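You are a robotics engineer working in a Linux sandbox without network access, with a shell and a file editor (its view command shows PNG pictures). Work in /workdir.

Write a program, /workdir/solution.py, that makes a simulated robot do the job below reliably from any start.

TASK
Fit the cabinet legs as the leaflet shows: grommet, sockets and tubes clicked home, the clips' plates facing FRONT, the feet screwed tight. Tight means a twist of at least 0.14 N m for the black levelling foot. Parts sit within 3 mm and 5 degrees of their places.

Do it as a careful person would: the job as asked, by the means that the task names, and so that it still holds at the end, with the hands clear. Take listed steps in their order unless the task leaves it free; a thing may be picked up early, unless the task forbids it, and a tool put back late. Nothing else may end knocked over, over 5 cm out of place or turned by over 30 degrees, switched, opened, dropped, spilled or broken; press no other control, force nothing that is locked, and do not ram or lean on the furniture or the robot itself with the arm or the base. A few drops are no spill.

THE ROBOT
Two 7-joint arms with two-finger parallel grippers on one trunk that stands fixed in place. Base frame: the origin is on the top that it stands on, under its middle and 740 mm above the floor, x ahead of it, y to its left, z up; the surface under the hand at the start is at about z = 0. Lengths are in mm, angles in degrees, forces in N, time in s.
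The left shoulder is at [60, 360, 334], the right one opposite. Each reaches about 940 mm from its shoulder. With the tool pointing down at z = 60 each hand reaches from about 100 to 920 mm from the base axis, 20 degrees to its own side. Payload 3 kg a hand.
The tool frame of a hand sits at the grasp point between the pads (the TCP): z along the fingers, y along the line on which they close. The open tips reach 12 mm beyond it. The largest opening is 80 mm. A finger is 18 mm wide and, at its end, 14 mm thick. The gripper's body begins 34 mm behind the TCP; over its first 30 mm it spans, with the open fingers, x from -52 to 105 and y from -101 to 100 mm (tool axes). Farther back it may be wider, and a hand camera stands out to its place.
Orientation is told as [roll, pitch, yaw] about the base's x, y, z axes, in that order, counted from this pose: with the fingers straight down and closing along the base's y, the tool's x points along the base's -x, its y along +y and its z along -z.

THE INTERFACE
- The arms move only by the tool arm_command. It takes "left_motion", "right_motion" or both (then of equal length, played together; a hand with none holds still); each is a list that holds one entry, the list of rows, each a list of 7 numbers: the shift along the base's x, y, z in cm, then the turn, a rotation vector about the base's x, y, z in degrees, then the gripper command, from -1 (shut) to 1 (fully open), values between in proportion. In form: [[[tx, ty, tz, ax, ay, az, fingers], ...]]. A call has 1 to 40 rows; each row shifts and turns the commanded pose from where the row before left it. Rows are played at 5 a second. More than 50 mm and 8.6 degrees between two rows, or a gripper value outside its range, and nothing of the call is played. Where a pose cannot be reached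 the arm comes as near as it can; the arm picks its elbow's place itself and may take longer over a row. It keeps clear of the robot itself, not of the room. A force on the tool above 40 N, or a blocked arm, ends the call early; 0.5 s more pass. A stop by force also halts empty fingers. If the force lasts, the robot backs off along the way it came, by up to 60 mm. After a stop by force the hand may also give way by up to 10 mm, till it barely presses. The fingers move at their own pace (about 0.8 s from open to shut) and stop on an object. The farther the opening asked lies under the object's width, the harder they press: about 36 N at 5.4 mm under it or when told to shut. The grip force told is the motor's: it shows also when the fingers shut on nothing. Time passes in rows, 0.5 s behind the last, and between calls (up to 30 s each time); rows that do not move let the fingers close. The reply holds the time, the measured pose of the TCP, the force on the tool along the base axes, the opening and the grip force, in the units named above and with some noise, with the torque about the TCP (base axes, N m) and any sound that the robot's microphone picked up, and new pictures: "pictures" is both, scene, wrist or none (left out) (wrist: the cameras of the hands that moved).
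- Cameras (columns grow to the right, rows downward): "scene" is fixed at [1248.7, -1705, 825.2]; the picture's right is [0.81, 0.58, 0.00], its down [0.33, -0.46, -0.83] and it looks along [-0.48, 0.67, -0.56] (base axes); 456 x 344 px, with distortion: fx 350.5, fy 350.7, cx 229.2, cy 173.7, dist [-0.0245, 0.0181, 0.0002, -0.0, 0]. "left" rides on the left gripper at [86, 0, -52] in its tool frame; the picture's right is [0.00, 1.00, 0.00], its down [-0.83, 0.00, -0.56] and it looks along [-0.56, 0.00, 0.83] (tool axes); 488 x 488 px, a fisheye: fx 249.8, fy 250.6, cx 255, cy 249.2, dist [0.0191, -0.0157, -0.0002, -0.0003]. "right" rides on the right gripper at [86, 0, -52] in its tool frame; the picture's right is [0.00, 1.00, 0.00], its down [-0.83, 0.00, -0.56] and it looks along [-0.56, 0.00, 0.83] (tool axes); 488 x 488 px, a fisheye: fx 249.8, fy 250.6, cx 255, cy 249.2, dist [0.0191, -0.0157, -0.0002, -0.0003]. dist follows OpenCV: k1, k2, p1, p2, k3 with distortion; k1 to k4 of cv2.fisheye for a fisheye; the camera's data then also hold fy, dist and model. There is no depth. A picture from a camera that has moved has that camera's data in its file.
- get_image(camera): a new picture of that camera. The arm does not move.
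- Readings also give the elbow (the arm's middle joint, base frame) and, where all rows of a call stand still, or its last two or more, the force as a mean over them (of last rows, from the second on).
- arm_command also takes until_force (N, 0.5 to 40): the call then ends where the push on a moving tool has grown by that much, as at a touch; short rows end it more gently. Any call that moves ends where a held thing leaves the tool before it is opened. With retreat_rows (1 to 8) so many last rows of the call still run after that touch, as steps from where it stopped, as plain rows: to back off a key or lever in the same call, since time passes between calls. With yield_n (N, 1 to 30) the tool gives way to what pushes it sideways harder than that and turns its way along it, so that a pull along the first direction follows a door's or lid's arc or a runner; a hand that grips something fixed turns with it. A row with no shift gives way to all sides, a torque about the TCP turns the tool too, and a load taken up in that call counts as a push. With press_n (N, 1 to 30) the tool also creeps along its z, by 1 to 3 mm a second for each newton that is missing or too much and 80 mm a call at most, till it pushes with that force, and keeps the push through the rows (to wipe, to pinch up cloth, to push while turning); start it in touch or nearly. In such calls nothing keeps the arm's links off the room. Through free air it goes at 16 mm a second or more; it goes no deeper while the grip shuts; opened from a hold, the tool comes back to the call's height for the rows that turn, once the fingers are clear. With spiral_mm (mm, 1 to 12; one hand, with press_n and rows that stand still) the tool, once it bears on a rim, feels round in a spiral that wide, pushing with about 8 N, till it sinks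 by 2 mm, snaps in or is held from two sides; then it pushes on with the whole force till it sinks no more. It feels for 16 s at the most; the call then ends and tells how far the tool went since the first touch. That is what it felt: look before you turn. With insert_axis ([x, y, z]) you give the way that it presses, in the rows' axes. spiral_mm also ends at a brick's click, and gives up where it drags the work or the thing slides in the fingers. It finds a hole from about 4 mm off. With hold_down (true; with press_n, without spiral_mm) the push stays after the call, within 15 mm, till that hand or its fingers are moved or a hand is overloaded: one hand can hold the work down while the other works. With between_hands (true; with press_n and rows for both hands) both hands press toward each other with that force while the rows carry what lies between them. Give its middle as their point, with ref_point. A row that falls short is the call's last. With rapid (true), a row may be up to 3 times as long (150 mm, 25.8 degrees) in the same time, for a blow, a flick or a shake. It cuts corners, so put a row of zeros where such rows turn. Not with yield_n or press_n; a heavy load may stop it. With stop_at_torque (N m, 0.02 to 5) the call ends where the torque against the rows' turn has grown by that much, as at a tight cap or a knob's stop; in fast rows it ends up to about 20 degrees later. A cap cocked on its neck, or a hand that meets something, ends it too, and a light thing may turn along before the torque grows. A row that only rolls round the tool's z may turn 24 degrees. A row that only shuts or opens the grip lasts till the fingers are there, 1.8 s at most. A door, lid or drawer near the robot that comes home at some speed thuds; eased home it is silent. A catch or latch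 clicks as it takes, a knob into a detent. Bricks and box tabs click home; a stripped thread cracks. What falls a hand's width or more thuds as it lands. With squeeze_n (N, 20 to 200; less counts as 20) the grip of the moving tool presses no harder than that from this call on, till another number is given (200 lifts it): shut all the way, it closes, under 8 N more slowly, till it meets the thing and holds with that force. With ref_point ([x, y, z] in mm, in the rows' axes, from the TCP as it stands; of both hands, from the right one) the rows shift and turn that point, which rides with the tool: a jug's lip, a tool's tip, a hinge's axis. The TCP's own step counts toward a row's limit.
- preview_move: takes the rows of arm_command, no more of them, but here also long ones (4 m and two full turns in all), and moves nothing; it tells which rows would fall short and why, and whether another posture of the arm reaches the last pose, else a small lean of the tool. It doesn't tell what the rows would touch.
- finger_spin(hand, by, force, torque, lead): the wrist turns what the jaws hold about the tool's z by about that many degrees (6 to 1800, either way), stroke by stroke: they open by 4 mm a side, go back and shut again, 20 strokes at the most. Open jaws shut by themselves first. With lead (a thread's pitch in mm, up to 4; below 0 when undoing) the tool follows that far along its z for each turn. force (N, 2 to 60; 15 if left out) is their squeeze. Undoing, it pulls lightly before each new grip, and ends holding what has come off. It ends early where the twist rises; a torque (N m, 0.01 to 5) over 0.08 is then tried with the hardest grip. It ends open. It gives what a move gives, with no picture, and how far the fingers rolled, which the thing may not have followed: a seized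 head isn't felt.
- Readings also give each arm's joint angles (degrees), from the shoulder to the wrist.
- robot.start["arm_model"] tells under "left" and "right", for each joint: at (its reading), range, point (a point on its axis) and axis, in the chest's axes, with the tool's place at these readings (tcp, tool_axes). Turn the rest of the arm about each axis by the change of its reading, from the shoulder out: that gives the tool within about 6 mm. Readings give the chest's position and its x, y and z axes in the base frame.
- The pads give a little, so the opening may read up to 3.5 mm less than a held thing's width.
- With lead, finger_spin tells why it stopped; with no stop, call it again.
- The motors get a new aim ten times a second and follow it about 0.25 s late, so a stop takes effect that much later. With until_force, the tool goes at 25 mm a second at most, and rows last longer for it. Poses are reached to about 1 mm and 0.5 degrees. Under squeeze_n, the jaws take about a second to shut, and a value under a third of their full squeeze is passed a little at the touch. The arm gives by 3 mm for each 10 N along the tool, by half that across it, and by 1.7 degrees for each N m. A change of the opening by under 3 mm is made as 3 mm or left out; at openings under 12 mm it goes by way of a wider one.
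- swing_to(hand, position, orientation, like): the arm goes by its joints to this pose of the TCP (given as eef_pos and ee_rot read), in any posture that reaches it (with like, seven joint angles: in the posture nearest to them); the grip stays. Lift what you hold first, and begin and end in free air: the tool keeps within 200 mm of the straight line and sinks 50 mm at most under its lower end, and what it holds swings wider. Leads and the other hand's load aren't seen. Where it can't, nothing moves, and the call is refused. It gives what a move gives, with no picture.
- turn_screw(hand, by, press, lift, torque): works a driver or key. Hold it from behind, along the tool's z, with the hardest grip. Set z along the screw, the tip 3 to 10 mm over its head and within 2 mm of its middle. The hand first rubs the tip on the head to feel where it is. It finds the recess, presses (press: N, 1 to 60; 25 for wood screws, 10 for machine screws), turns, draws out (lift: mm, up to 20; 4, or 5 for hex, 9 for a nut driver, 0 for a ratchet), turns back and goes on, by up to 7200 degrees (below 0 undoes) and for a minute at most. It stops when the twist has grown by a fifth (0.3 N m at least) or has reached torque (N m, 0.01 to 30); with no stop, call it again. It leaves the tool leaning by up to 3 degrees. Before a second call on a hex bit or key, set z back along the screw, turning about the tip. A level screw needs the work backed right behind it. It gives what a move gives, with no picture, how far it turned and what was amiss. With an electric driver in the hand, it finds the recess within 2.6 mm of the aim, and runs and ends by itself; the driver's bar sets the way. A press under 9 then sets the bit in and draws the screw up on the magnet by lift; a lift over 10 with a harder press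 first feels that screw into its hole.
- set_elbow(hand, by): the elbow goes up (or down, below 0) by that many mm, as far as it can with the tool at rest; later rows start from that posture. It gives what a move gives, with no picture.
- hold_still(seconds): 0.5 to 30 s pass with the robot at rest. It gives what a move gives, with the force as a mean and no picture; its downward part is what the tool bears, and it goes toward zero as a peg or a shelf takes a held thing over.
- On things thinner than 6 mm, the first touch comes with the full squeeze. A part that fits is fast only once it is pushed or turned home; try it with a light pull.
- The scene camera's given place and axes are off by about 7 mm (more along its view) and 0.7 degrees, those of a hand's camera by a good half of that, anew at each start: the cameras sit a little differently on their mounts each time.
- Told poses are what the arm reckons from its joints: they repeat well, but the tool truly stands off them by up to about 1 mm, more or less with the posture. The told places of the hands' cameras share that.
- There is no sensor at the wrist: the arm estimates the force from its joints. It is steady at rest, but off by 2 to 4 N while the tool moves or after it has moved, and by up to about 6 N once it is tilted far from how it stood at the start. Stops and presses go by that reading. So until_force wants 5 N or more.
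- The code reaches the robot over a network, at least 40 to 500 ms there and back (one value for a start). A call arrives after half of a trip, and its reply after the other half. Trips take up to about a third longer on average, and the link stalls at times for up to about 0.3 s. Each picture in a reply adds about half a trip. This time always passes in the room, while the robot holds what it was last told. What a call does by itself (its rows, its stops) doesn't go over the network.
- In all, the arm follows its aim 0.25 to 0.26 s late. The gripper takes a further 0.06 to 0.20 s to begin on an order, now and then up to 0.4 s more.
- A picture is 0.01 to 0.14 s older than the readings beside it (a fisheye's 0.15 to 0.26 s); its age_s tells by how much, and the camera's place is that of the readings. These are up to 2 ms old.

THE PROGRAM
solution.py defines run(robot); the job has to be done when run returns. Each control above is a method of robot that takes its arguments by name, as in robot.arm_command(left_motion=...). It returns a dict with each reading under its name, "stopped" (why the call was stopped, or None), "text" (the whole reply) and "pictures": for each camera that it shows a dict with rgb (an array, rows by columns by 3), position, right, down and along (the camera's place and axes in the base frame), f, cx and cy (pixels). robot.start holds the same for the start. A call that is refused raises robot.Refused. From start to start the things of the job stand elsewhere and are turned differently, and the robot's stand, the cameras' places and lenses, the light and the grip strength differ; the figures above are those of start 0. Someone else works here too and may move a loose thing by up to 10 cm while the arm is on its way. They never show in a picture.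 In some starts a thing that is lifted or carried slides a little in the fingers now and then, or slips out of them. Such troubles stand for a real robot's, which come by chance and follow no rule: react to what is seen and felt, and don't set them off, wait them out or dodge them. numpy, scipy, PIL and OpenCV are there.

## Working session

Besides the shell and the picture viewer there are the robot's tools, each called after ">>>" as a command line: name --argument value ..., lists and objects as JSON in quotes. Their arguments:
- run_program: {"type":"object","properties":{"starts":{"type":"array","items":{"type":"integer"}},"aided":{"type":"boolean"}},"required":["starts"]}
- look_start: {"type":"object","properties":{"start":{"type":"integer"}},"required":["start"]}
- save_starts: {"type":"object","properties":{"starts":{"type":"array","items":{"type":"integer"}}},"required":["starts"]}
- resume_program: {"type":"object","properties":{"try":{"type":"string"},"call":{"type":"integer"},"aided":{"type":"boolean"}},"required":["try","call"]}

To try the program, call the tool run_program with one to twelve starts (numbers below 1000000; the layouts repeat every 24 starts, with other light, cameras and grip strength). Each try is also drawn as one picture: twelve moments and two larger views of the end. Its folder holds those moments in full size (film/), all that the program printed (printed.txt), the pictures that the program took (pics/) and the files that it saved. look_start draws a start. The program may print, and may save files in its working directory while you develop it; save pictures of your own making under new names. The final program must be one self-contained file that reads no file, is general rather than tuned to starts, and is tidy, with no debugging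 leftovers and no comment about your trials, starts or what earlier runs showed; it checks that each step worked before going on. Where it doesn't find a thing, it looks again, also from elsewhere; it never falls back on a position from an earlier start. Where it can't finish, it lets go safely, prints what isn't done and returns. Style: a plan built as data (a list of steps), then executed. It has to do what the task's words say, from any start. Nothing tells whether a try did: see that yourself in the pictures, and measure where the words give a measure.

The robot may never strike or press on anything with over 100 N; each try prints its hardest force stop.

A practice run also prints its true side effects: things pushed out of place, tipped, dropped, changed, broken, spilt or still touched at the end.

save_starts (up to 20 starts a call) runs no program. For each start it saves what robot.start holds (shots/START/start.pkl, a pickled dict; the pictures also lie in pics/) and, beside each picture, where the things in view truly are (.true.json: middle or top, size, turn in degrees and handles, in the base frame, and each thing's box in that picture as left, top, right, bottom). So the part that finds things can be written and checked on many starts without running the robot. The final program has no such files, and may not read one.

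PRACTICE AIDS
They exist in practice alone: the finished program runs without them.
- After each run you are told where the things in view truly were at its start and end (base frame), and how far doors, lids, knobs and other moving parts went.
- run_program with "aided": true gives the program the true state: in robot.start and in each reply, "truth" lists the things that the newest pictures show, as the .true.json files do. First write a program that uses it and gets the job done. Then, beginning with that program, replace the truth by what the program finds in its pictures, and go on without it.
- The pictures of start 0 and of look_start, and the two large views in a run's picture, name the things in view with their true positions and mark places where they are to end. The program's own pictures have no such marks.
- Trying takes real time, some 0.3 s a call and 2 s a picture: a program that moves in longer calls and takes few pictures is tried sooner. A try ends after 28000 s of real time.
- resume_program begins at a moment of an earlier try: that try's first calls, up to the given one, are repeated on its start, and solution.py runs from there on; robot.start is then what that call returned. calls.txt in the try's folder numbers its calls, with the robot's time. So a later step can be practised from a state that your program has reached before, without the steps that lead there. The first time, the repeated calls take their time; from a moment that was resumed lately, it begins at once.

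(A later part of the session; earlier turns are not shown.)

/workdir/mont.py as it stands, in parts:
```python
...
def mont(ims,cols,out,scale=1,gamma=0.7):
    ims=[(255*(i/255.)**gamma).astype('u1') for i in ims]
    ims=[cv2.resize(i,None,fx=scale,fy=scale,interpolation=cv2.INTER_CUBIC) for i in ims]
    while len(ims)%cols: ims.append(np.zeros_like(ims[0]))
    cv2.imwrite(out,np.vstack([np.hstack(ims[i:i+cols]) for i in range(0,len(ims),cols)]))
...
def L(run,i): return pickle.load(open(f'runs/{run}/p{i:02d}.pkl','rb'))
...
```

>>> run_program --starts '[1,4,6,9]' --aided true

```text
start 1: the program ran to its end; ended at 62 s after 35 calls; force stops 0; side effects: none; picture: runs/013_start1/film.png
truly, at the start (base frame, mm): white plinth clip middle [566.0, -345.0, 17.0], turned 90.0 degrees; white plinth clip middle [566.0, -440.0, 17.0], turned 90.0 degrees; grey leg socket middle [380.0, -345.0, 29.0], turned 90.0 degrees; black leg tube middle [392.0, 260.0, 27.0], turned -67.0 degrees; black levelling foot middle [547.0, 279.0, 30.0], turned 89.0 degrees; grey leg socket middle [380.0, -440.0, 29.0], turned 90.0 degrees; black leg tube middle [392.0, 364.0, 27.0], turned -178.0 degrees; black levelling foot middle [556.0, 430.0, 20.0], turned -44.0 degrees; grey leg socket middle [475.0, -345.0, 29.0], turned 90.0 degrees; black leg tube middle [450.0, 265.0, 53.0], turned 90.0 degrees; black levelling foot middle [687.0, 258.0, 30.0], turned 17.0 degrees; grey leg socket middle [475.0, -440.0, 29.0], turned 90.0 degrees; black leg tube middle [450.0, 350.0, 53.0], turned 90.0 degrees; black levelling foot middle [641.0, 428.0, 20.0], turned -173.0 degrees; white waste grommet middle [655.0, -390.0, 22.0], turned 90.0 degrees;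 cabinet bottom panel middle [480.0, -40.0, 18.0], turned 90.0 degrees
truly, at the end (base frame, mm): white plinth clip middle [566.0, -345.0, 17.0], turned 90.0 degrees; white plinth clip middle [566.0, -440.0, 17.0], turned 90.0 degrees; grey leg socket middle [380.0, -345.0, 29.0], turned 90.0 degrees; black leg tube middle [392.0, 260.0, 27.0], turned -67.0 degrees; black levelling foot middle [547.0, 279.0, 30.0], turned 89.0 degrees; grey leg socket middle [380.0, -440.0, 29.0], turned 90.0 degrees; black leg tube middle [392.0, 364.0, 27.0], turned -178.0 degrees; black levelling foot middle [556.0, 430.0, 20.0], turned -44.0 degrees; grey leg socket middle [475.0, -345.0, 29.0], turned 90.0 degrees; black leg tube middle [450.0, 265.0, 53.0], turned 90.0 degrees; black levelling foot middle [687.0, 258.0, 30.0], turned 17.0 degrees; grey leg socket middle [475.0, -440.0, 29.0], turned 90.0 degrees; black leg tube middle [450.0, 350.0, 53.0], turned 90.0 degrees; black levelling foot middle [641.0, 428.0, 20.0], turned -173.0 degrees; white waste grommet middle [655.0, -390.0, 22.0], turned 90.0 degrees; green work shorts middle [539.0, -795.0, 33.0], its own corners (two of the hem, then the upper outer ends) [[591.0, -803.0, 1.0], [586.0, -686.0, 1.0], [478.0, -672.0, 3.0], [451.0, -821.0, 3.0]], the middle of its top edge [523.0, -716.0, 1.0], 18% lying open
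-40.0 []

start 4: the program ran to its end; ended at 66 s after 35 calls; force stops 0; side effects: none; picture: runs/013_start4/film.png
truly, at the start (base frame, mm): white plinth clip middle [560.0, -320.0, 17.0], turned -165.0 degrees; white plinth clip middle [566.0, -390.0, 17.0], turned 90.0 degrees; grey leg socket middle [380.0, -295.0, 29.0], turned 90.0 degrees; black leg tube middle [371.0, 301.0, 27.0], turned 7.0 degrees; black levelling foot middle [471.0, 480.0, 21.0], turned 91.0 degrees; grey leg socket middle [380.0, -390.0, 29.0], turned 90.0 degrees; black leg tube middle [375.0, 400.0, 53.0], turned 90.0 degrees; black levelling foot middle [557.0, 443.0, 30.0], turned 173.0 degrees; grey leg socket middle [475.0, -295.0, 29.0], turned 90.0 degrees; black leg tube middle [450.0, 315.0, 53.0], turned 90.0 degrees; black levelling foot middle [645.0, 313.0, 30.0], turned 90.0 degrees; grey leg socket middle [475.0, -390.0, 29.0], turned 90.0 degrees; black leg tube middle [444.0, 381.0, 27.0], turned -105.0 degrees; black levelling foot middle [690.0, 403.0, 30.0], turned -1.0 degrees; white waste grommet middle [655.0, -340.0, 22.0], turned 90.0 degrees; cabinet bottom panel middle [480.0, 10.0, 18.0], turned 90.0 degrees
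truly, at the end (base frame, mm): white plinth clip middle [560.0, -320.0, 17.0], turned -165.0 degrees; white plinth clip middle [566.0, -390.0, 17.0], turned 90.0 degrees; grey leg socket middle [380.0, -295.0, 29.0], turned 90.0 degrees; black leg tube middle [371.0, 301.0, 27.0], turned 7.0 degrees; black levelling foot middle [471.0, 480.0, 21.0], turned 91.0 degrees; grey leg socket middle [380.0, -390.0, 29.0], turned 90.0 degrees; black leg tube middle [375.0, 400.0, 53.0], turned 90.0 degrees; black levelling foot middle [557.0, 443.0, 30.0], turned 173.0 degrees; grey leg socket middle [475.0, -295.0, 29.0], turned 90.0 degrees; black leg tube middle [450.0, 315.0, 53.0], turned 90.0 degrees; black levelling foot middle [645.0, 313.0, 30.0], turned 90.0 degrees; grey leg socket middle [475.0, -390.0, 29.0], turned 90.0 degrees; black leg tube middle [444.0, 381.0, 27.0], turned -105.0 degrees; black levelling foot middle [690.0, 403.0, 30.0], turned -1.0 degrees; white waste grommet middle [655.0, -340.0, 22.0], turned 90.0 degrees; green work shorts middle [540.0, -744.0, 33.0], its own corners (two of the hem, then the upper outer ends) [[592.0, -753.0, 1.0], [587.0, -635.0, 1.0], [478.0, -621.0, 3.0], [452.0, -771.0, 3.0]], the middle of its top edge [523.0, -666.0, 1.0], 18% lying open
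10.0 []

start 6: the program ran to its end; ended at 66 s after 35 calls; force stops 0; side effects: none; picture: runs/013_start6/film.png
truly, at the start (base frame, mm): white plinth clip middle [561.0, -212.0, 17.0], turned -171.0 degrees; white plinth clip middle [566.0, -290.0, 17.0], turned 90.0 degrees; grey leg socket middle [380.0, -195.0, 29.0], turned 90.0 degrees; black leg tube middle [389.0, 415.0, 27.0], turned -56.0 degrees; black levelling foot middle [550.0, 413.0, 30.0], turned 90.0 degrees; grey leg socket middle [380.0, -290.0, 29.0], turned 90.0 degrees; black leg tube middle [375.0, 500.0, 53.0], turned 90.0 degrees; black levelling foot middle [574.0, 579.0, 21.0], turned -159.0 degrees; grey leg socket middle [475.0, -195.0, 29.0], turned 90.0 degrees; black leg tube middle [450.0, 415.0, 53.0], turned 90.0 degrees; black levelling foot middle [674.0, 415.0, 30.0], turned -76.0 degrees; grey leg socket middle [475.0, -290.0, 29.0], turned 90.0 degrees; black leg tube middle [455.0, 489.0, 27.0], turned -69.0 degrees; black levelling foot middle [654.0, 554.0, 30.0], turned 175.0 degrees; white waste grommet middle [655.0, -240.0, 22.0], turned 90.0 degrees; cabinet bottom panel middle [480.0, 110.0, 18.0], turned 90.0 degrees
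truly, at the end (base frame, mm): white plinth clip middle [561.0, -212.0, 17.0], turned -171.0 degrees; white plinth clip middle [566.0, -290.0, 17.0], turned 90.0 degrees; grey leg socket middle [380.0, -195.0, 29.0], turned 90.0 degrees; black leg tube middle [389.0, 415.0, 27.0], turned -56.0 degrees; black levelling foot middle [550.0, 413.0, 30.0], turned 90.0 degrees; grey leg socket middle [380.0, -290.0, 29.0], turned 90.0 degrees; black leg tube middle [375.0, 500.0, 53.0], turned 90.0 degrees; black levelling foot middle [574.0, 579.0, 21.0], turned -159.0 degrees; grey leg socket middle [475.0, -195.0, 29.0], turned 90.0 degrees; black leg tube middle [450.0, 415.0, 53.0], turned 90.0 degrees; black levelling foot middle [674.0, 415.0, 30.0], turned -76.0 degrees; grey leg socket middle [475.0, -290.0, 29.0], turned 90.0 degrees; black leg tube middle [455.0, 489.0, 27.0], turned -69.0 degrees; black levelling foot middle [654.0, 554.0, 30.0], turned 175.0 degrees; white waste grommet middle [655.0, -240.0, 22.0], turned 90.0 degrees; green work shorts middle [540.0, -644.0, 33.0], its own corners (two of the hem, then the upper outer ends) [[592.0, -653.0, 1.0], [587.0, -535.0, 1.0], [478.0, -521.0, 3.0], [451.0, -671.0, 3.0]], the middle of its top edge [523.0, -566.0, 1.0], 18% lying open
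110.0 []

start 9: the program ran to its end; ended at 66 s after 35 calls; force stops 0; side effects: none; picture: runs/013_start9/film.png
truly, at the start (base frame, mm): white plinth clip middle [570.0, -399.0, 17.0], turned -138.0 degrees; white plinth clip middle [566.0, -490.0, 17.0], turned 90.0 degrees; grey leg socket middle [380.0, -395.0, 29.0], turned 90.0 degrees; black leg tube middle [371.0, 200.0, 27.0], turned 142.0 degrees; black levelling foot middle [561.0, 249.0, 30.0], turned 8.0 degrees; grey leg socket middle [380.0, -490.0, 29.0], turned 90.0 degrees; black leg tube middle [389.0, 300.0, 27.0], turned 91.0 degrees; black levelling foot middle [527.0, 340.0, 30.0], turned 177.0 degrees; grey leg socket middle [475.0, -395.0, 29.0], turned 90.0 degrees; black leg tube middle [452.0, 183.0, 27.0], turned 32.0 degrees; black levelling foot middle [689.0, 246.0, 30.0], turned -155.0 degrees; grey leg socket middle [475.0, -490.0, 29.0], turned 90.0 degrees; black leg tube middle [455.0, 314.0, 27.0], turned -176.0 degrees; black levelling foot middle [642.0, 338.0, 30.0], turned 150.0 degrees; white waste grommet middle [655.0, -440.0, 22.0], turned 90.0 degrees; joinery job board middle [515.0, -90.0, 10.0], turned 90.0 degrees
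truly, at the end (base frame, mm): white plinth clip middle [570.0, -399.0, 17.0], turned -138.0 degrees; white plinth clip middle [566.0, -490.0, 17.0], turned 90.0 degrees; grey leg socket middle [380.0, -395.0, 29.0], turned 90.0 degrees; black leg tube middle [371.0, 200.0, 27.0], turned 142.0 degrees; black levelling foot middle [561.0, 249.0, 30.0], turned 8.0 degrees; grey leg socket middle [380.0, -490.0, 29.0], turned 90.0 degrees; black leg tube middle [389.0, 300.0, 27.0], turned 91.0 degrees; black levelling foot middle [527.0, 340.0, 30.0], turned 177.0 degrees; grey leg socket middle [475.0, -395.0, 29.0], turned 90.0 degrees; black leg tube middle [452.0, 183.0, 27.0], turned 32.0 degrees; black levelling foot middle [689.0, 246.0, 30.0], turned -155.0 degrees; grey leg socket middle [475.0, -490.0, 29.0], turned 90.0 degrees; black leg tube middle [455.0, 314.0, 27.0], turned -176.0 degrees; black levelling foot middle [642.0, 338.0, 30.0], turned 150.0 degrees; white waste grommet middle [655.0, -440.0, 22.0], turned 90.0 degrees; green work shorts middle [539.0, -845.0, 33.0], its own corners (two of the hem, then the upper outer ends) [[591.0, -853.0, 1.0], [586.0, -736.0, 1.0], [478.0, -722.0, 3.0], [451.0, -871.0, 3.0]], the middle of its top edge [523.0, -766.0, 1.0], 18% lying open
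-90.0 []
```

```bash
cd /workdir; ls runs | tail -4
```

```text
013_start1
013_start4
013_start6
013_start9
```

```bash
cd /workdir; ls; cat cam.py mont.py truth.py dev.py log.sh; cat solution.py
```

```text
__pycache__
cam.py
dev.py
log.sh
mont.py
pics
runs
shots
solution.py
start0
truth.py
v
import numpy as np, cv2, pickle
def project(c,P):
    P=np.asarray(P,float); d=P-c['position']
    x=d@c['right']; y=d@c['down']; z=d@c['along']
    k=c['dist']
    if c['model']=='fisheye':
        r=np.hypot(x,y)+1e-12; th=np.arctan2(r,z); t2=th*th
        s=th*(1+t2*(k[0]+t2*(k[1]+t2*(k[2]+t2*k[3]))))/r
        return np.stack([c['cx']+c['f']*x*s,c['cy']+c['fy']*y*s],-1)
    x=x/z;y=y/z;r2=x*x+y*y;s=1+r2*(k[0]+r2*(k[1]+r2*k[4]))
    return np.stack([c['cx']+c['f']*(x*s+2*k[2]*x*y+k[3]*(r2+2*x*x)),c['cy']+c['fy']*(y*s+k[2]*(r2+2*y*y)+2*k[3]*x*y)],-1)
def ray(c,uv):
    uv=np.asarray(uv,float)
    x=(uv[...,0]-c['cx'])/c['f']; y=(uv[...,1]-c['cy'])/c['fy']; k=c['dist']
    if c['model']=='fisheye':
        th=rd.copy()
        for _ in range(10):
            t2=th*th; th=rd/(1+t2*(k[0]+t2*(k[1]+t2*(k[2]+t2*k[3]))))
    else:
        r=rd.copy()
        for _ in range(10): r=rd/(1+r*r*(k[0]+r*r*k[1]))
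        th=np.arctan(r)
    s=np.sin(th)/rd
    return (x*s)[...,None]*c['right']+(y*s)[...,None]*c['down']+np.cos(th)[...,None]*c['along']
def onz(c,uv,z):
    r=ray(c,uv); t=(z-c['position'][2])/r[...,2]
    return c['position']+r*t[...,None]
def tri(cs,uvs):
    A=np.zeros((3,3));b=np.zeros(3)
    for c,uv in zip(cs,uvs):
        r=ray(c,np.array(uv,float)); M=np.eye(3)-np.outer(r,r); A+=M;b+=M@c['position']
    return np.linalg.solve(A,b)
import sys
from cam import *
def mont(ims,cols,out,scale=1,gamma=0.7):
    ims=[(255*(i/255.)**gamma).astype('u1') for i in ims]
    ims=[cv2.resize(i,None,fx=scale,fy=scale,interpolation=cv2.INTER_CUBIC) for i in ims]
    while len(ims)%cols: ims.append(np.zeros_like(ims[0]))
    cv2.imwrite(out,np.vstack([np.hstack(ims[i:i+cols]) for i in range(0,len(ims),cols)]))
if __name__=='__main__':
    run=sys.argv[1]; cols=int(sys.argv[2]); sc=float(sys.argv[3])
    mont([pickle.load(open(f'runs/{run}/p{int(i):02d}.pkl','rb'))['rgb'][:,:,::-1] for i in sys.argv[4:]],cols,'v/a.png',sc)
def rect(c,x,y,z,half=40,ppm=6):
    g=(np.arange(int(2*half*ppm))+.5)/ppm-half
    Y,X=np.meshgrid(g,g)
    m=project(c,np.stack([x+X,y+Y,np.full_like(X,z)],-1)).astype('f4')
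    im=cv2.remap(np.ascontiguousarray(c['rgb'][:,:,::-1]),m[...,0],m[...,1],cv2.INTER_CUBIC)
    return im
def grid(im,half,ppm,step=10):
    im=im.copy()
    for k in range(-(half//step)*step,half+1,step):
        p=int((k+half)*ppm)
        for q in range(0,im.shape[0],6):
            if 0<=p<im.shape[0]: im[p,q]=(0,255,255) if k else (0,0,255); im[q,p]=(0,255,255) if k else (0,0,255)
    return im
def L(run,i): return pickle.load(open(f'runs/{run}/p{i:02d}.pkl','rb'))
def side(c,p,half=40,ppm=6):
    p=np.array(p,float); n=p-c['position']; n[2]=0; n/=np.linalg.norm(n); r=np.cross(n,[0,0,1.])
    g=(np.arange(int(2*half*ppm))+.5)/ppm-half
    X,Y=np.meshgrid(g,g)
    m=project(c,p+X[...,None]*r-Y[...,None]*np.array([0,0,1.])).astype('f4')
    return cv2.remap(np.ascontiguousarray(c['rgb'][:,:,::-1]),m[...,0],m[...,1],cv2.INTER_CUBIC)
import json,glob
def things(s):
    out={}
    for c in ('scene','left','right'):
        for x in json.load(open(f'shots/{s}/pics/000_{c}.true.json'))['things']:
            out[(x['name'],tuple(x['centre']))]=x
    return sorted(out.values(),key=lambda x:(x['name'],x['centre']))
if __name__=='__main__':
    for s in list(range(28))+[48,49]:
        T=things(s)
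        y0=[x['centre'][1] for x in T if 'panel' in x['name'] or 'board' in x['name']][0]
        print('==',s,'y0',y0)
        for n in ('tube','foot','socket','clip','grommet','panel','board'):
            L=[x for x in T if n in x['name']]
            if L: print('   ',n,'; '.join(f"{x['centre'][0]:.0f},{x['centre'][1]-y0:.0f},{x['centre'][2]:.0f} y{x['yaw']:.0f} t{x['tilt']}" for x in L))
        o=[x['name'] for x in T if not any(n in x['name'] for n in ('tube','foot','socket','clip','grommet','panel','board'))]
        if o: print('   other',o)
import os, sys, pickle, time
import numpy as np
from scipy.spatial.transform import Rotation as Rot
np.set_printoptions(precision=1,suppress=True,linewidth=200)
R0=np.diag([-1.,1,-1])
def rot(rpy): return Rot.from_euler('xyz',rpy,degrees=True).as_matrix()
class Dev:
    def __init__(s,robot):
        s.robot=robot; s.r=robot.start; s.n=0; s.calls=0
        s.g={h:(1 if s.r[h+'_grasp_force']<5 else -1) for h in ('left','right')}
    def note(s,hand,r,tag=''):
        s.r=r; s.calls+=1
        extra=[l for l in r['text'].split('\n') if not l.startswith(('left_','right_','chest','time','truth')) and 'allow a turn' not in l and not l.startswith('stop')]
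        print(s.calls,tag,r['time'],hand[0],r[hand+'_eef_pos'],r[hand+'_ee_rot'],'F',r[hand+'_contact_force'],'M',r[hand+'_moment'],'gap',r[hand+'_finger_gap'],r[hand+'_grasp_force'],'q',[round(a) for a in r[hand+'_joint angles']],(r['stopped'] or '').split('): ')[-1].split(';')[0],extra or '')
        return r
    def pos(s,hand): return np.array(s.r[hand+'_eef_pos'])
    def go(s,hand,p,rpy=None,g=None,step=40,**kw):
        r=s.r
        if g is not None: s.g[hand]=g
        p0=s.pos(hand); Ra=rot(r[hand+'_ee_rot']); Rb=rot(rpy) if rpy is not None else Ra
        rv=Rot.from_matrix(Rb@Ra.T).as_rotvec(degrees=True); d=np.array(p)-p0
        k=int(max(1,np.ceil(np.linalg.norm(d)/step),np.ceil(np.linalg.norm(rv)/7)))
        w=np.array([1.]*k+([0.5,0.2,0.0] if not kw else [])); w/=w.sum()
        rows=[list(d*a/10)+list(rv*a)+[s.g[hand]] for a in w]
        return s.note(hand,s.robot.arm_command(**{hand+'_motion':[rows]},**kw),'go')
    def rows(s,hand,rows,**kw):
        return s.note(hand,s.robot.arm_command(**{hand+'_motion':[[list(map(float,r)) for r in rows]]},**kw),'rows '+str(kw))
    def grip(s,hand,mm,**kw):
        s.g[hand]=mm/40-1
        return s.rows(hand,[[0]*6+[s.g[hand]]]*2,**kw)
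    def still(s,hand,n,**kw): return s.rows(hand,[[0]*6+[s.g[hand]]]*n,**kw)
    def call(s,name,hand,**kw): return s.note(hand,getattr(s.robot,name)(hand=hand,**kw),name+str(kw))
    def pic(s,hand,show=None):
        im=s.robot.get_image(camera=hand); s.calls+=1
        c=im['pictures'][hand]; c['truth']=im.get('truth'); c['reading']={k:v for k,v in s.r.items() if k not in('pictures','truth')}
        pickle.dump(c,open(f'p{s.n:02d}.pkl','wb')); print(s.calls,'pic',s.n,[(t['centre'],t['yaw'],t['tilt']) for t in c['truth'] if show in t['name'] and np.linalg.norm(np.array(t['centre'][:2])-s.pos(hand)[:2])<70] if show else ''); s.n+=1
        return c
    def near(s,c,name,p):
        T=[t for t in c['truth'] if name in t['name']]
        return min(T,key=lambda t:np.linalg.norm(np.array(t['centre'][:2])-p[:2]))
    def pick(s,hand,name,p,zhover,z,yaw=0,off=(0,0)):
        p=np.array(p,float)
        s.go(hand,[*p[:2],zhover+60],[0,0,yaw],g=1)
        for i in range(3):
            s.go(hand,[*p[:2],zhover],[0,0,yaw])
            t=s.near(s.pic(hand,name),name,p); q=np.array(t['centre'][:2])
            ok=np.linalg.norm(q-p[:2])<1.5; p=q
            if ok: break
        s.go(hand,[*(p+off),z],[0,0,yaw],step=5,until_force=6)
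        assert not s.r['stopped']
        s.grip(hand,0)
        assert s.r[hand+'_finger_gap']>10
        s.pic(hand,name)
        return p
    def leg(s,H,rad=25):
        print('      ',[(t['name'].split()[-1],t['centre'],t['yaw'],t['tilt']) for t in s.r.get('truth',[]) if np.hypot(t['centre'][0]-H[0],t['centre'][1]-H[1])<rad])
#!/bin/bash
cat $(ls -d runs/* | tail -${2:-1} | head -1)/printed.txt | sed 's/ q \[[^]]*\]//' | cut -c1-${1:-260}
import sys; sys.path.insert(0,'/workdir')
from dev import *
def run(robot):
    d=Dev(robot)
    d.note=lambda hand,r,tag='':(setattr(d,'r',r),r,print([l for l in r['text'].split('\n') if 'reach' in l],r['stopped']) if r['stopped'] or 'reach' in r['text'] else 0)[1]
    import io,contextlib
    def pic(h):
        with contextlib.redirect_stdout(io.StringIO()): return d.pic(h)
    yaw={'left':0,'right':0}
    def view(h,P,dist,ya,pitch):
        R=rot([0,pitch,ya])@R0
        dirn=R@np.array([-np.sin(np.radians(14)),0,np.cos(np.radians(14))])
        p=np.array(P)-dist*dirn-R@np.array([86,0,-52])
        if abs(ya-yaw[h])>150: d.go(h,(p+d.pos(h))/2,[0,0,(ya+yaw[h])/2])
        yaw[h]=ya
        d.go(h,p,[0,pitch,ya]); return pic(h)
    d.go('left',[450,560,320],[0,0,0])
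    c=view('right',[480,0,27],380,0,10)
    y0=[t['centre'][1] for t in c['truth'] if 'panel' in t['name'] or 'board' in t['name']][0]
    for h,s in (('right',-1),('left',1)):
        if s>0: view(h,[480,y0+60,27],360,0,10)
        view(h,[480,y0+s*80,27],200,s*30,0)
        view(h,[480,y0+s*40,27],230,-s*80,-15)
        view(h,[470,y0+s*40,27],220,-s*160,5)
        view(h,[520,y0+s*370,20],300,-s*150,10)
        view(h,[540,y0+s*370,20],290,-s*70,-5)
        view(h,[430,y0+s*360,20],270,0,5)
        view(h,[610,y0+s*370,20],270,0,10)
        d.go(h,[450,s*560,320],[0,0,0]); yaw[h]=0
    T=[t for t in d.r['truth'] if 'leaflet' in t['name']]
    print(y0,T)
```

View /workdir/start0/pics/000_scene.png

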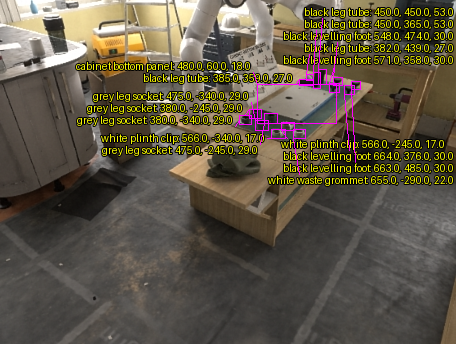

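```bash
cd /workdir; python3 mont.py 013_start1 4 1 0 1 2 3 4 5 6 7 8 9 10 11 12 13 14 15; python3 - <<'E'
import pickle
d=pickle.load(open('shots/0/start.pkl','rb'))
import json
print({k:v for k,v in d.items() if k not in('pictures','text','truth')})
E
```

```text
{'stopped': None, 'time': 0.0, 'left_eef_pos': [409.4, 546.5, 359.4], 'left_ee_rot': [0.0, -0.1, 0.1], 'left_contact_force': [0.0, 0.0, 0.0], 'left_moment': [0.0, 0.0, 0.0], 'left_finger_gap': 79.9, 'left_grasp_force': 0.0, 'left_joint angles': [-28.6, -28.0, 0.4, 142.7, 0.2, 65.2, -28.2], 'left_elbow': [-6.1, 323.1, 652.1], 'right_eef_pos': [552.9, 103.7, 290.7], 'right_ee_rot': [0.0, -0.1, 0.1], 'right_contact_force': [0.0, 0.0, 0.0], 'right_moment': [0.0, 0.0, 0.0], 'right_finger_gap': 79.9, 'right_grasp_force': 0.0, 'right_joint angles': [39.7, 24.6, 4.3, 90.8, -2.0, 64.6, 44.4], 'right_elbow': [214.7, -224.1, 586.9], 'chest position': [-0.1, -0.2, 333.9], 'chest axes': [[1.0, 0.0004, 0.0], [-0.0004, 1.0, 0.0], [0.0, 0.0, 1.0]], 'arm_model': {'left': {'at': [-28.57, -28.04, 0.45, 142.71, 0.23, 65.24, -28.21], 'range': [[-164.0, 164.0], [-99.0, 99.0], [-164.0, 164.0], [6.0, 174.0], [-164.0, 164.0], [-33.0, 179.0], [-209.0, 119.0]], 'point': [[60.0, 360.0, 0.0], [60.0, 360.0, 0.0], [-70.5, 289.0, 278.9], [-6.2, 323.2, 317.7], [331.6, 504.5, 232.4], [331.6, 504.5, 232.4], [409.3, 546.3, 125.6]], 'axis': [[0.0, 0.0, -1.0], [-0.4782, 0.8782, 0.0], [0.4129, 0.2248, -0.8826], [-0.4722, 0.8815, 0.0037], [-0.8004, -0.4304, 0.4173], [-0.4737, 0.8807, 0.0], [-0.0015, -0.0008, 1.0]], 'slides': [False, False, False, False, False, False, False], 'tcp': [409.4, 546.4, 25.6], 'tool_axes': [[-1.0, -0.0011, -0.0015], [-0.0011, 1.0, 0.0008], [0.0015, 0.0008, -1.0]]}, 'right': {'at': [39.67, 24.56, 4.29, 90.83, -2.02, 64.64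, 44.37], 'range': [[-164.0, 164.0], [-99.0, 99.0], [-164.0, 164.0], [6.0, 174.0], [-164.0, 164.0], [-33.0, 179.0], [-209.0, 119.0]], 'point': [[60.0, -360.0, 0.0], [60.0, -360.0, 0.0], [161.1, -276.2, 287.5], [214.7, -223.7, 253.3], [489.9, 41.9, 163.6], [489.9, 41.9, 163.6], [552.8, 103.6, 56.7]], 'axis': [[0.0, 0.0, 1.0], [-0.6383, 0.7698, 0.0], [0.3199, 0.2653, 0.9096], [-0.6889, 0.7242, 0.0311], [0.6457, 0.6327, -0.4275], [-0.7001, 0.714, -0.0007], [0.0011, 0.0001, -1.0]], 'slides': [False, False, False, False, False, False, False], 'tcp': [552.9, 103.6, -43.3], 'tool_axes': [[-1.0, -0.0011, -0.0011], [-0.0011, 1.0, 0.0001], [0.0011, 0.0001, -1.0]]}}}
```

View /workdir/v/a.png

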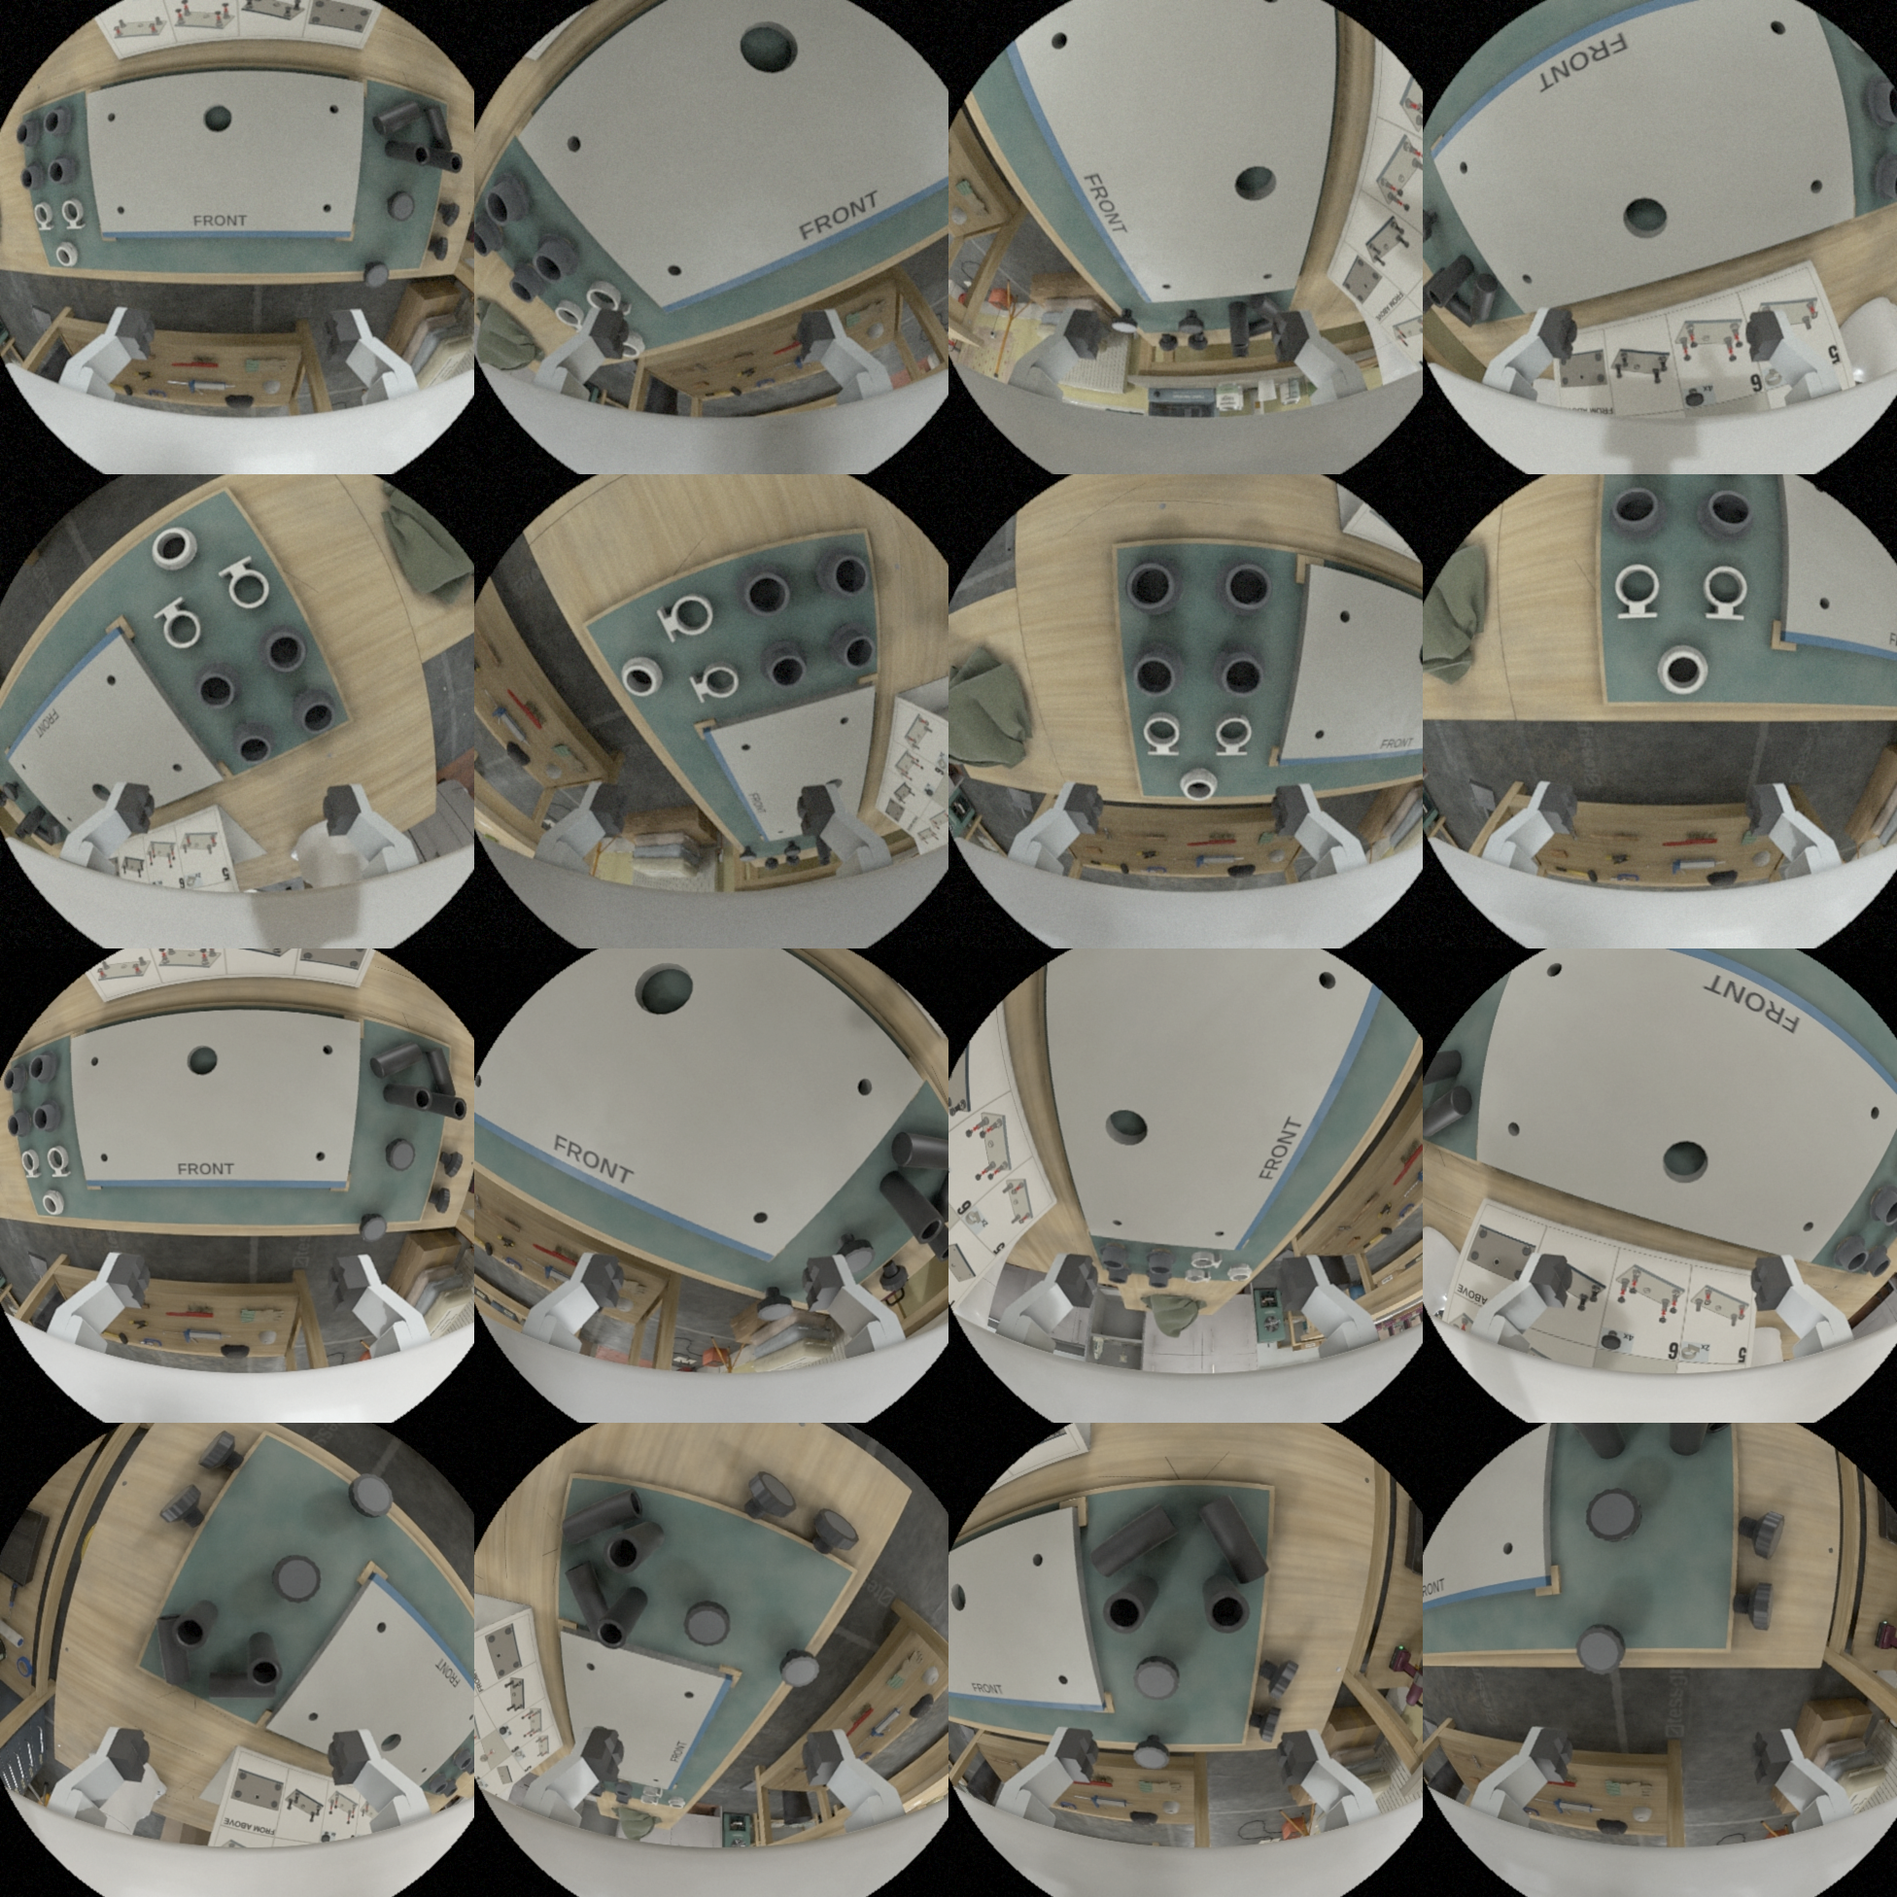

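```bash
cd /workdir; ls runs; for r in 006_start1 008_start2 009_start2 010_start2; do echo $r; python3 - <<E
from mont import *
import glob
for i in range(len(glob.glob('runs/$r/p??.pkl'))):
    c=L('$r',i); r=c['reading']; h=min(('left','right'),key=lambda h:np.linalg.norm(np.array(r[h+'_eef_pos'])-c['position']))
    print(' ',i,h[0],np.round(r[h+'_eef_pos']).astype(int),np.round(r[h+'_ee_rot']).astype(int),round(r[h+'_finger_gap']),end=';')
print()
E
done
```

```text
002_start1
004_start0
005_start0
006_start1
007_start2
008_start2
009_start2
010_start2
011_start2
012_start2
013_start1
013_start4
013_start6
013_start9
006_start1
  0 r [ 520 -390  200] [0 0 0] 80;  1 r [ 460 -389  110] [0 0 0] 80;  2 r [ 602 -390   74] [0 0 0] 80;  3 r [ 654 -390   61] [0 0 0] 80;  4 r [ 475 -345   66] [0 0 0] 80;  5 r [ 430 -269   90] [  0 -35 -90] 80;  6 r [ 620 -270   81] [  0 -35 -90] 80;  7 l [520 350 229] [0 0 0] 80;  8 l [440 310 140] [0 0 0] 80;  9 l [620 390 100] [0 0 0] 80;  10 l [379 363  70] [ 0 -5  0] 80;  11 l [451 310 150] [ 0  0 90] 80;  12 l [420 360 139] [  0   0 170] 80;  13 l [401 360 120] [  0   0 -90] 80;  14 l [600 431 100] [  0 -20 -90] 80;
008_start2
  0 r [ 655 -340   64] [0 0 0] 80;  1 r [ 655 -340   38] [0 0 0] 44;  2 r [519   0 219] [ 0  0 90] 44;  3 r [519  -1 219] [ 0  0 90] 44;  4 r [422  10  61] [0 0 0] 44;  5 r [421  10  55] [0 0 0] 44;  6 r [420  10  44] [0 0 0] 44;  7 r [421  10  90] [0 0 0] 70;  8 r [ 476 -295   75] [0 0 0] 80;  9 r [ 475 -296   41] [0 0 0] 45;  10 r [521   0 220] [ 0  0 90] 45;  11 r [521  -1 220] [ 0  0 90] 45;  12 r [ 562 -171   67] [0 0 0] 45;  13 r [ 562 -170   57] [0 0 0] 45;  14 r [ 561 -169   49] [-1 -1  0] 45;  15 r [ 562 -170  110] [0 0 0] 70;
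009_start2
  0 l [450 315 120] [0 0 0] 80;  1 l [450 315  85] [0 0 0] 36;  2 l [ 562 -170  141] [0 0 0] 36;  3 l [ 562 -171  109] [0 0 0] 36;  4 l [ 566 -170  108] [0 0 0] 36;  5 l [ 560 -170  197] [0 0 0] 70;  6 r [ 566 -295   60] [0 0 0] 80;  7 r [ 560 -294   27] [0 0 0] 45;  8 r [ 562 -171  150] [0 0 0] 45;  9 r [ 562 -171  109] [0 0 0] 45;  10 r [ 562 -171  111] [0 0 0] 52;  11 r [ 562 -170  170] [0 0 0] 52;  12 l [528 322  75] [0 0 0] 80;  13 l [528 322  44] [0 0 0] 53;  14 l [ 562 -170  165] [0 0 0] 53;  15 l [ 563 -170  145] [0 0 0] 53;  16 l [ 562 -170  144] [ 0 -1  0] 53;  17 l [ 560 -170  142] [   0    1 -180] 67;
010_start2
  0 l [450 315 120] [0 0 0] 80;  1 l [450 315  84] [0 0 0] 36;  2 l [ 563 -171  107] [0 0 0] 36;  3 l [ 561 -168  185] [0 0 0] 70;  4 r [ 565 -295   60] [0 0 0] 80;  5 r [ 560 -295   27] [0 0 0] 45;  6 r [ 562 -170  150] [0 0 0] 45;  7 r [ 562 -170  107] [0 0 0] 45;  8 r [ 562 -170   85] [0 0 0] 45;  9 r [ 562 -170   85] [0 0 0] 45;  10 r [ 561 -169   87] [0 0 0] 52;  11 r [ 562 -171  170] [0 0 0] 52;  12 l [528 322  74] [0 0 0] 80;  13 l [529 322  44] [0 0 0] 53;  14 l [ 562 -170  144] [0 0 0] 53;  15 l [ 561 -170  141] [   1    0 -180] 67;  16 l [ 561 -170  138] [  1   0 180] 67;  17 l [ 560 -168  135] [   1    0 -180] 67;  18 l [ 561 -168  135] [   1    0 -180] 67;
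```

```bash
cd /workdir; python3 - <<'E'
from mont import *
sel=[('008_start2',0),('008_start2',4),('008_start2',7),('008_start2',8),('008_start2',12),('008_start2',15),('009_start2',0),('009_start2',2),('009_start2',6),('009_start2',8),('009_start2',11),('009_start2',12),('009_start2',14),('010_start2',15),('006_start1',10),('006_start1',14)]
mont([L(r,i)['rgb'][130:420,110:400,::-1] for r,i in sel],4,'v/a.png',1.5)
E
```

```text
(no output)
```

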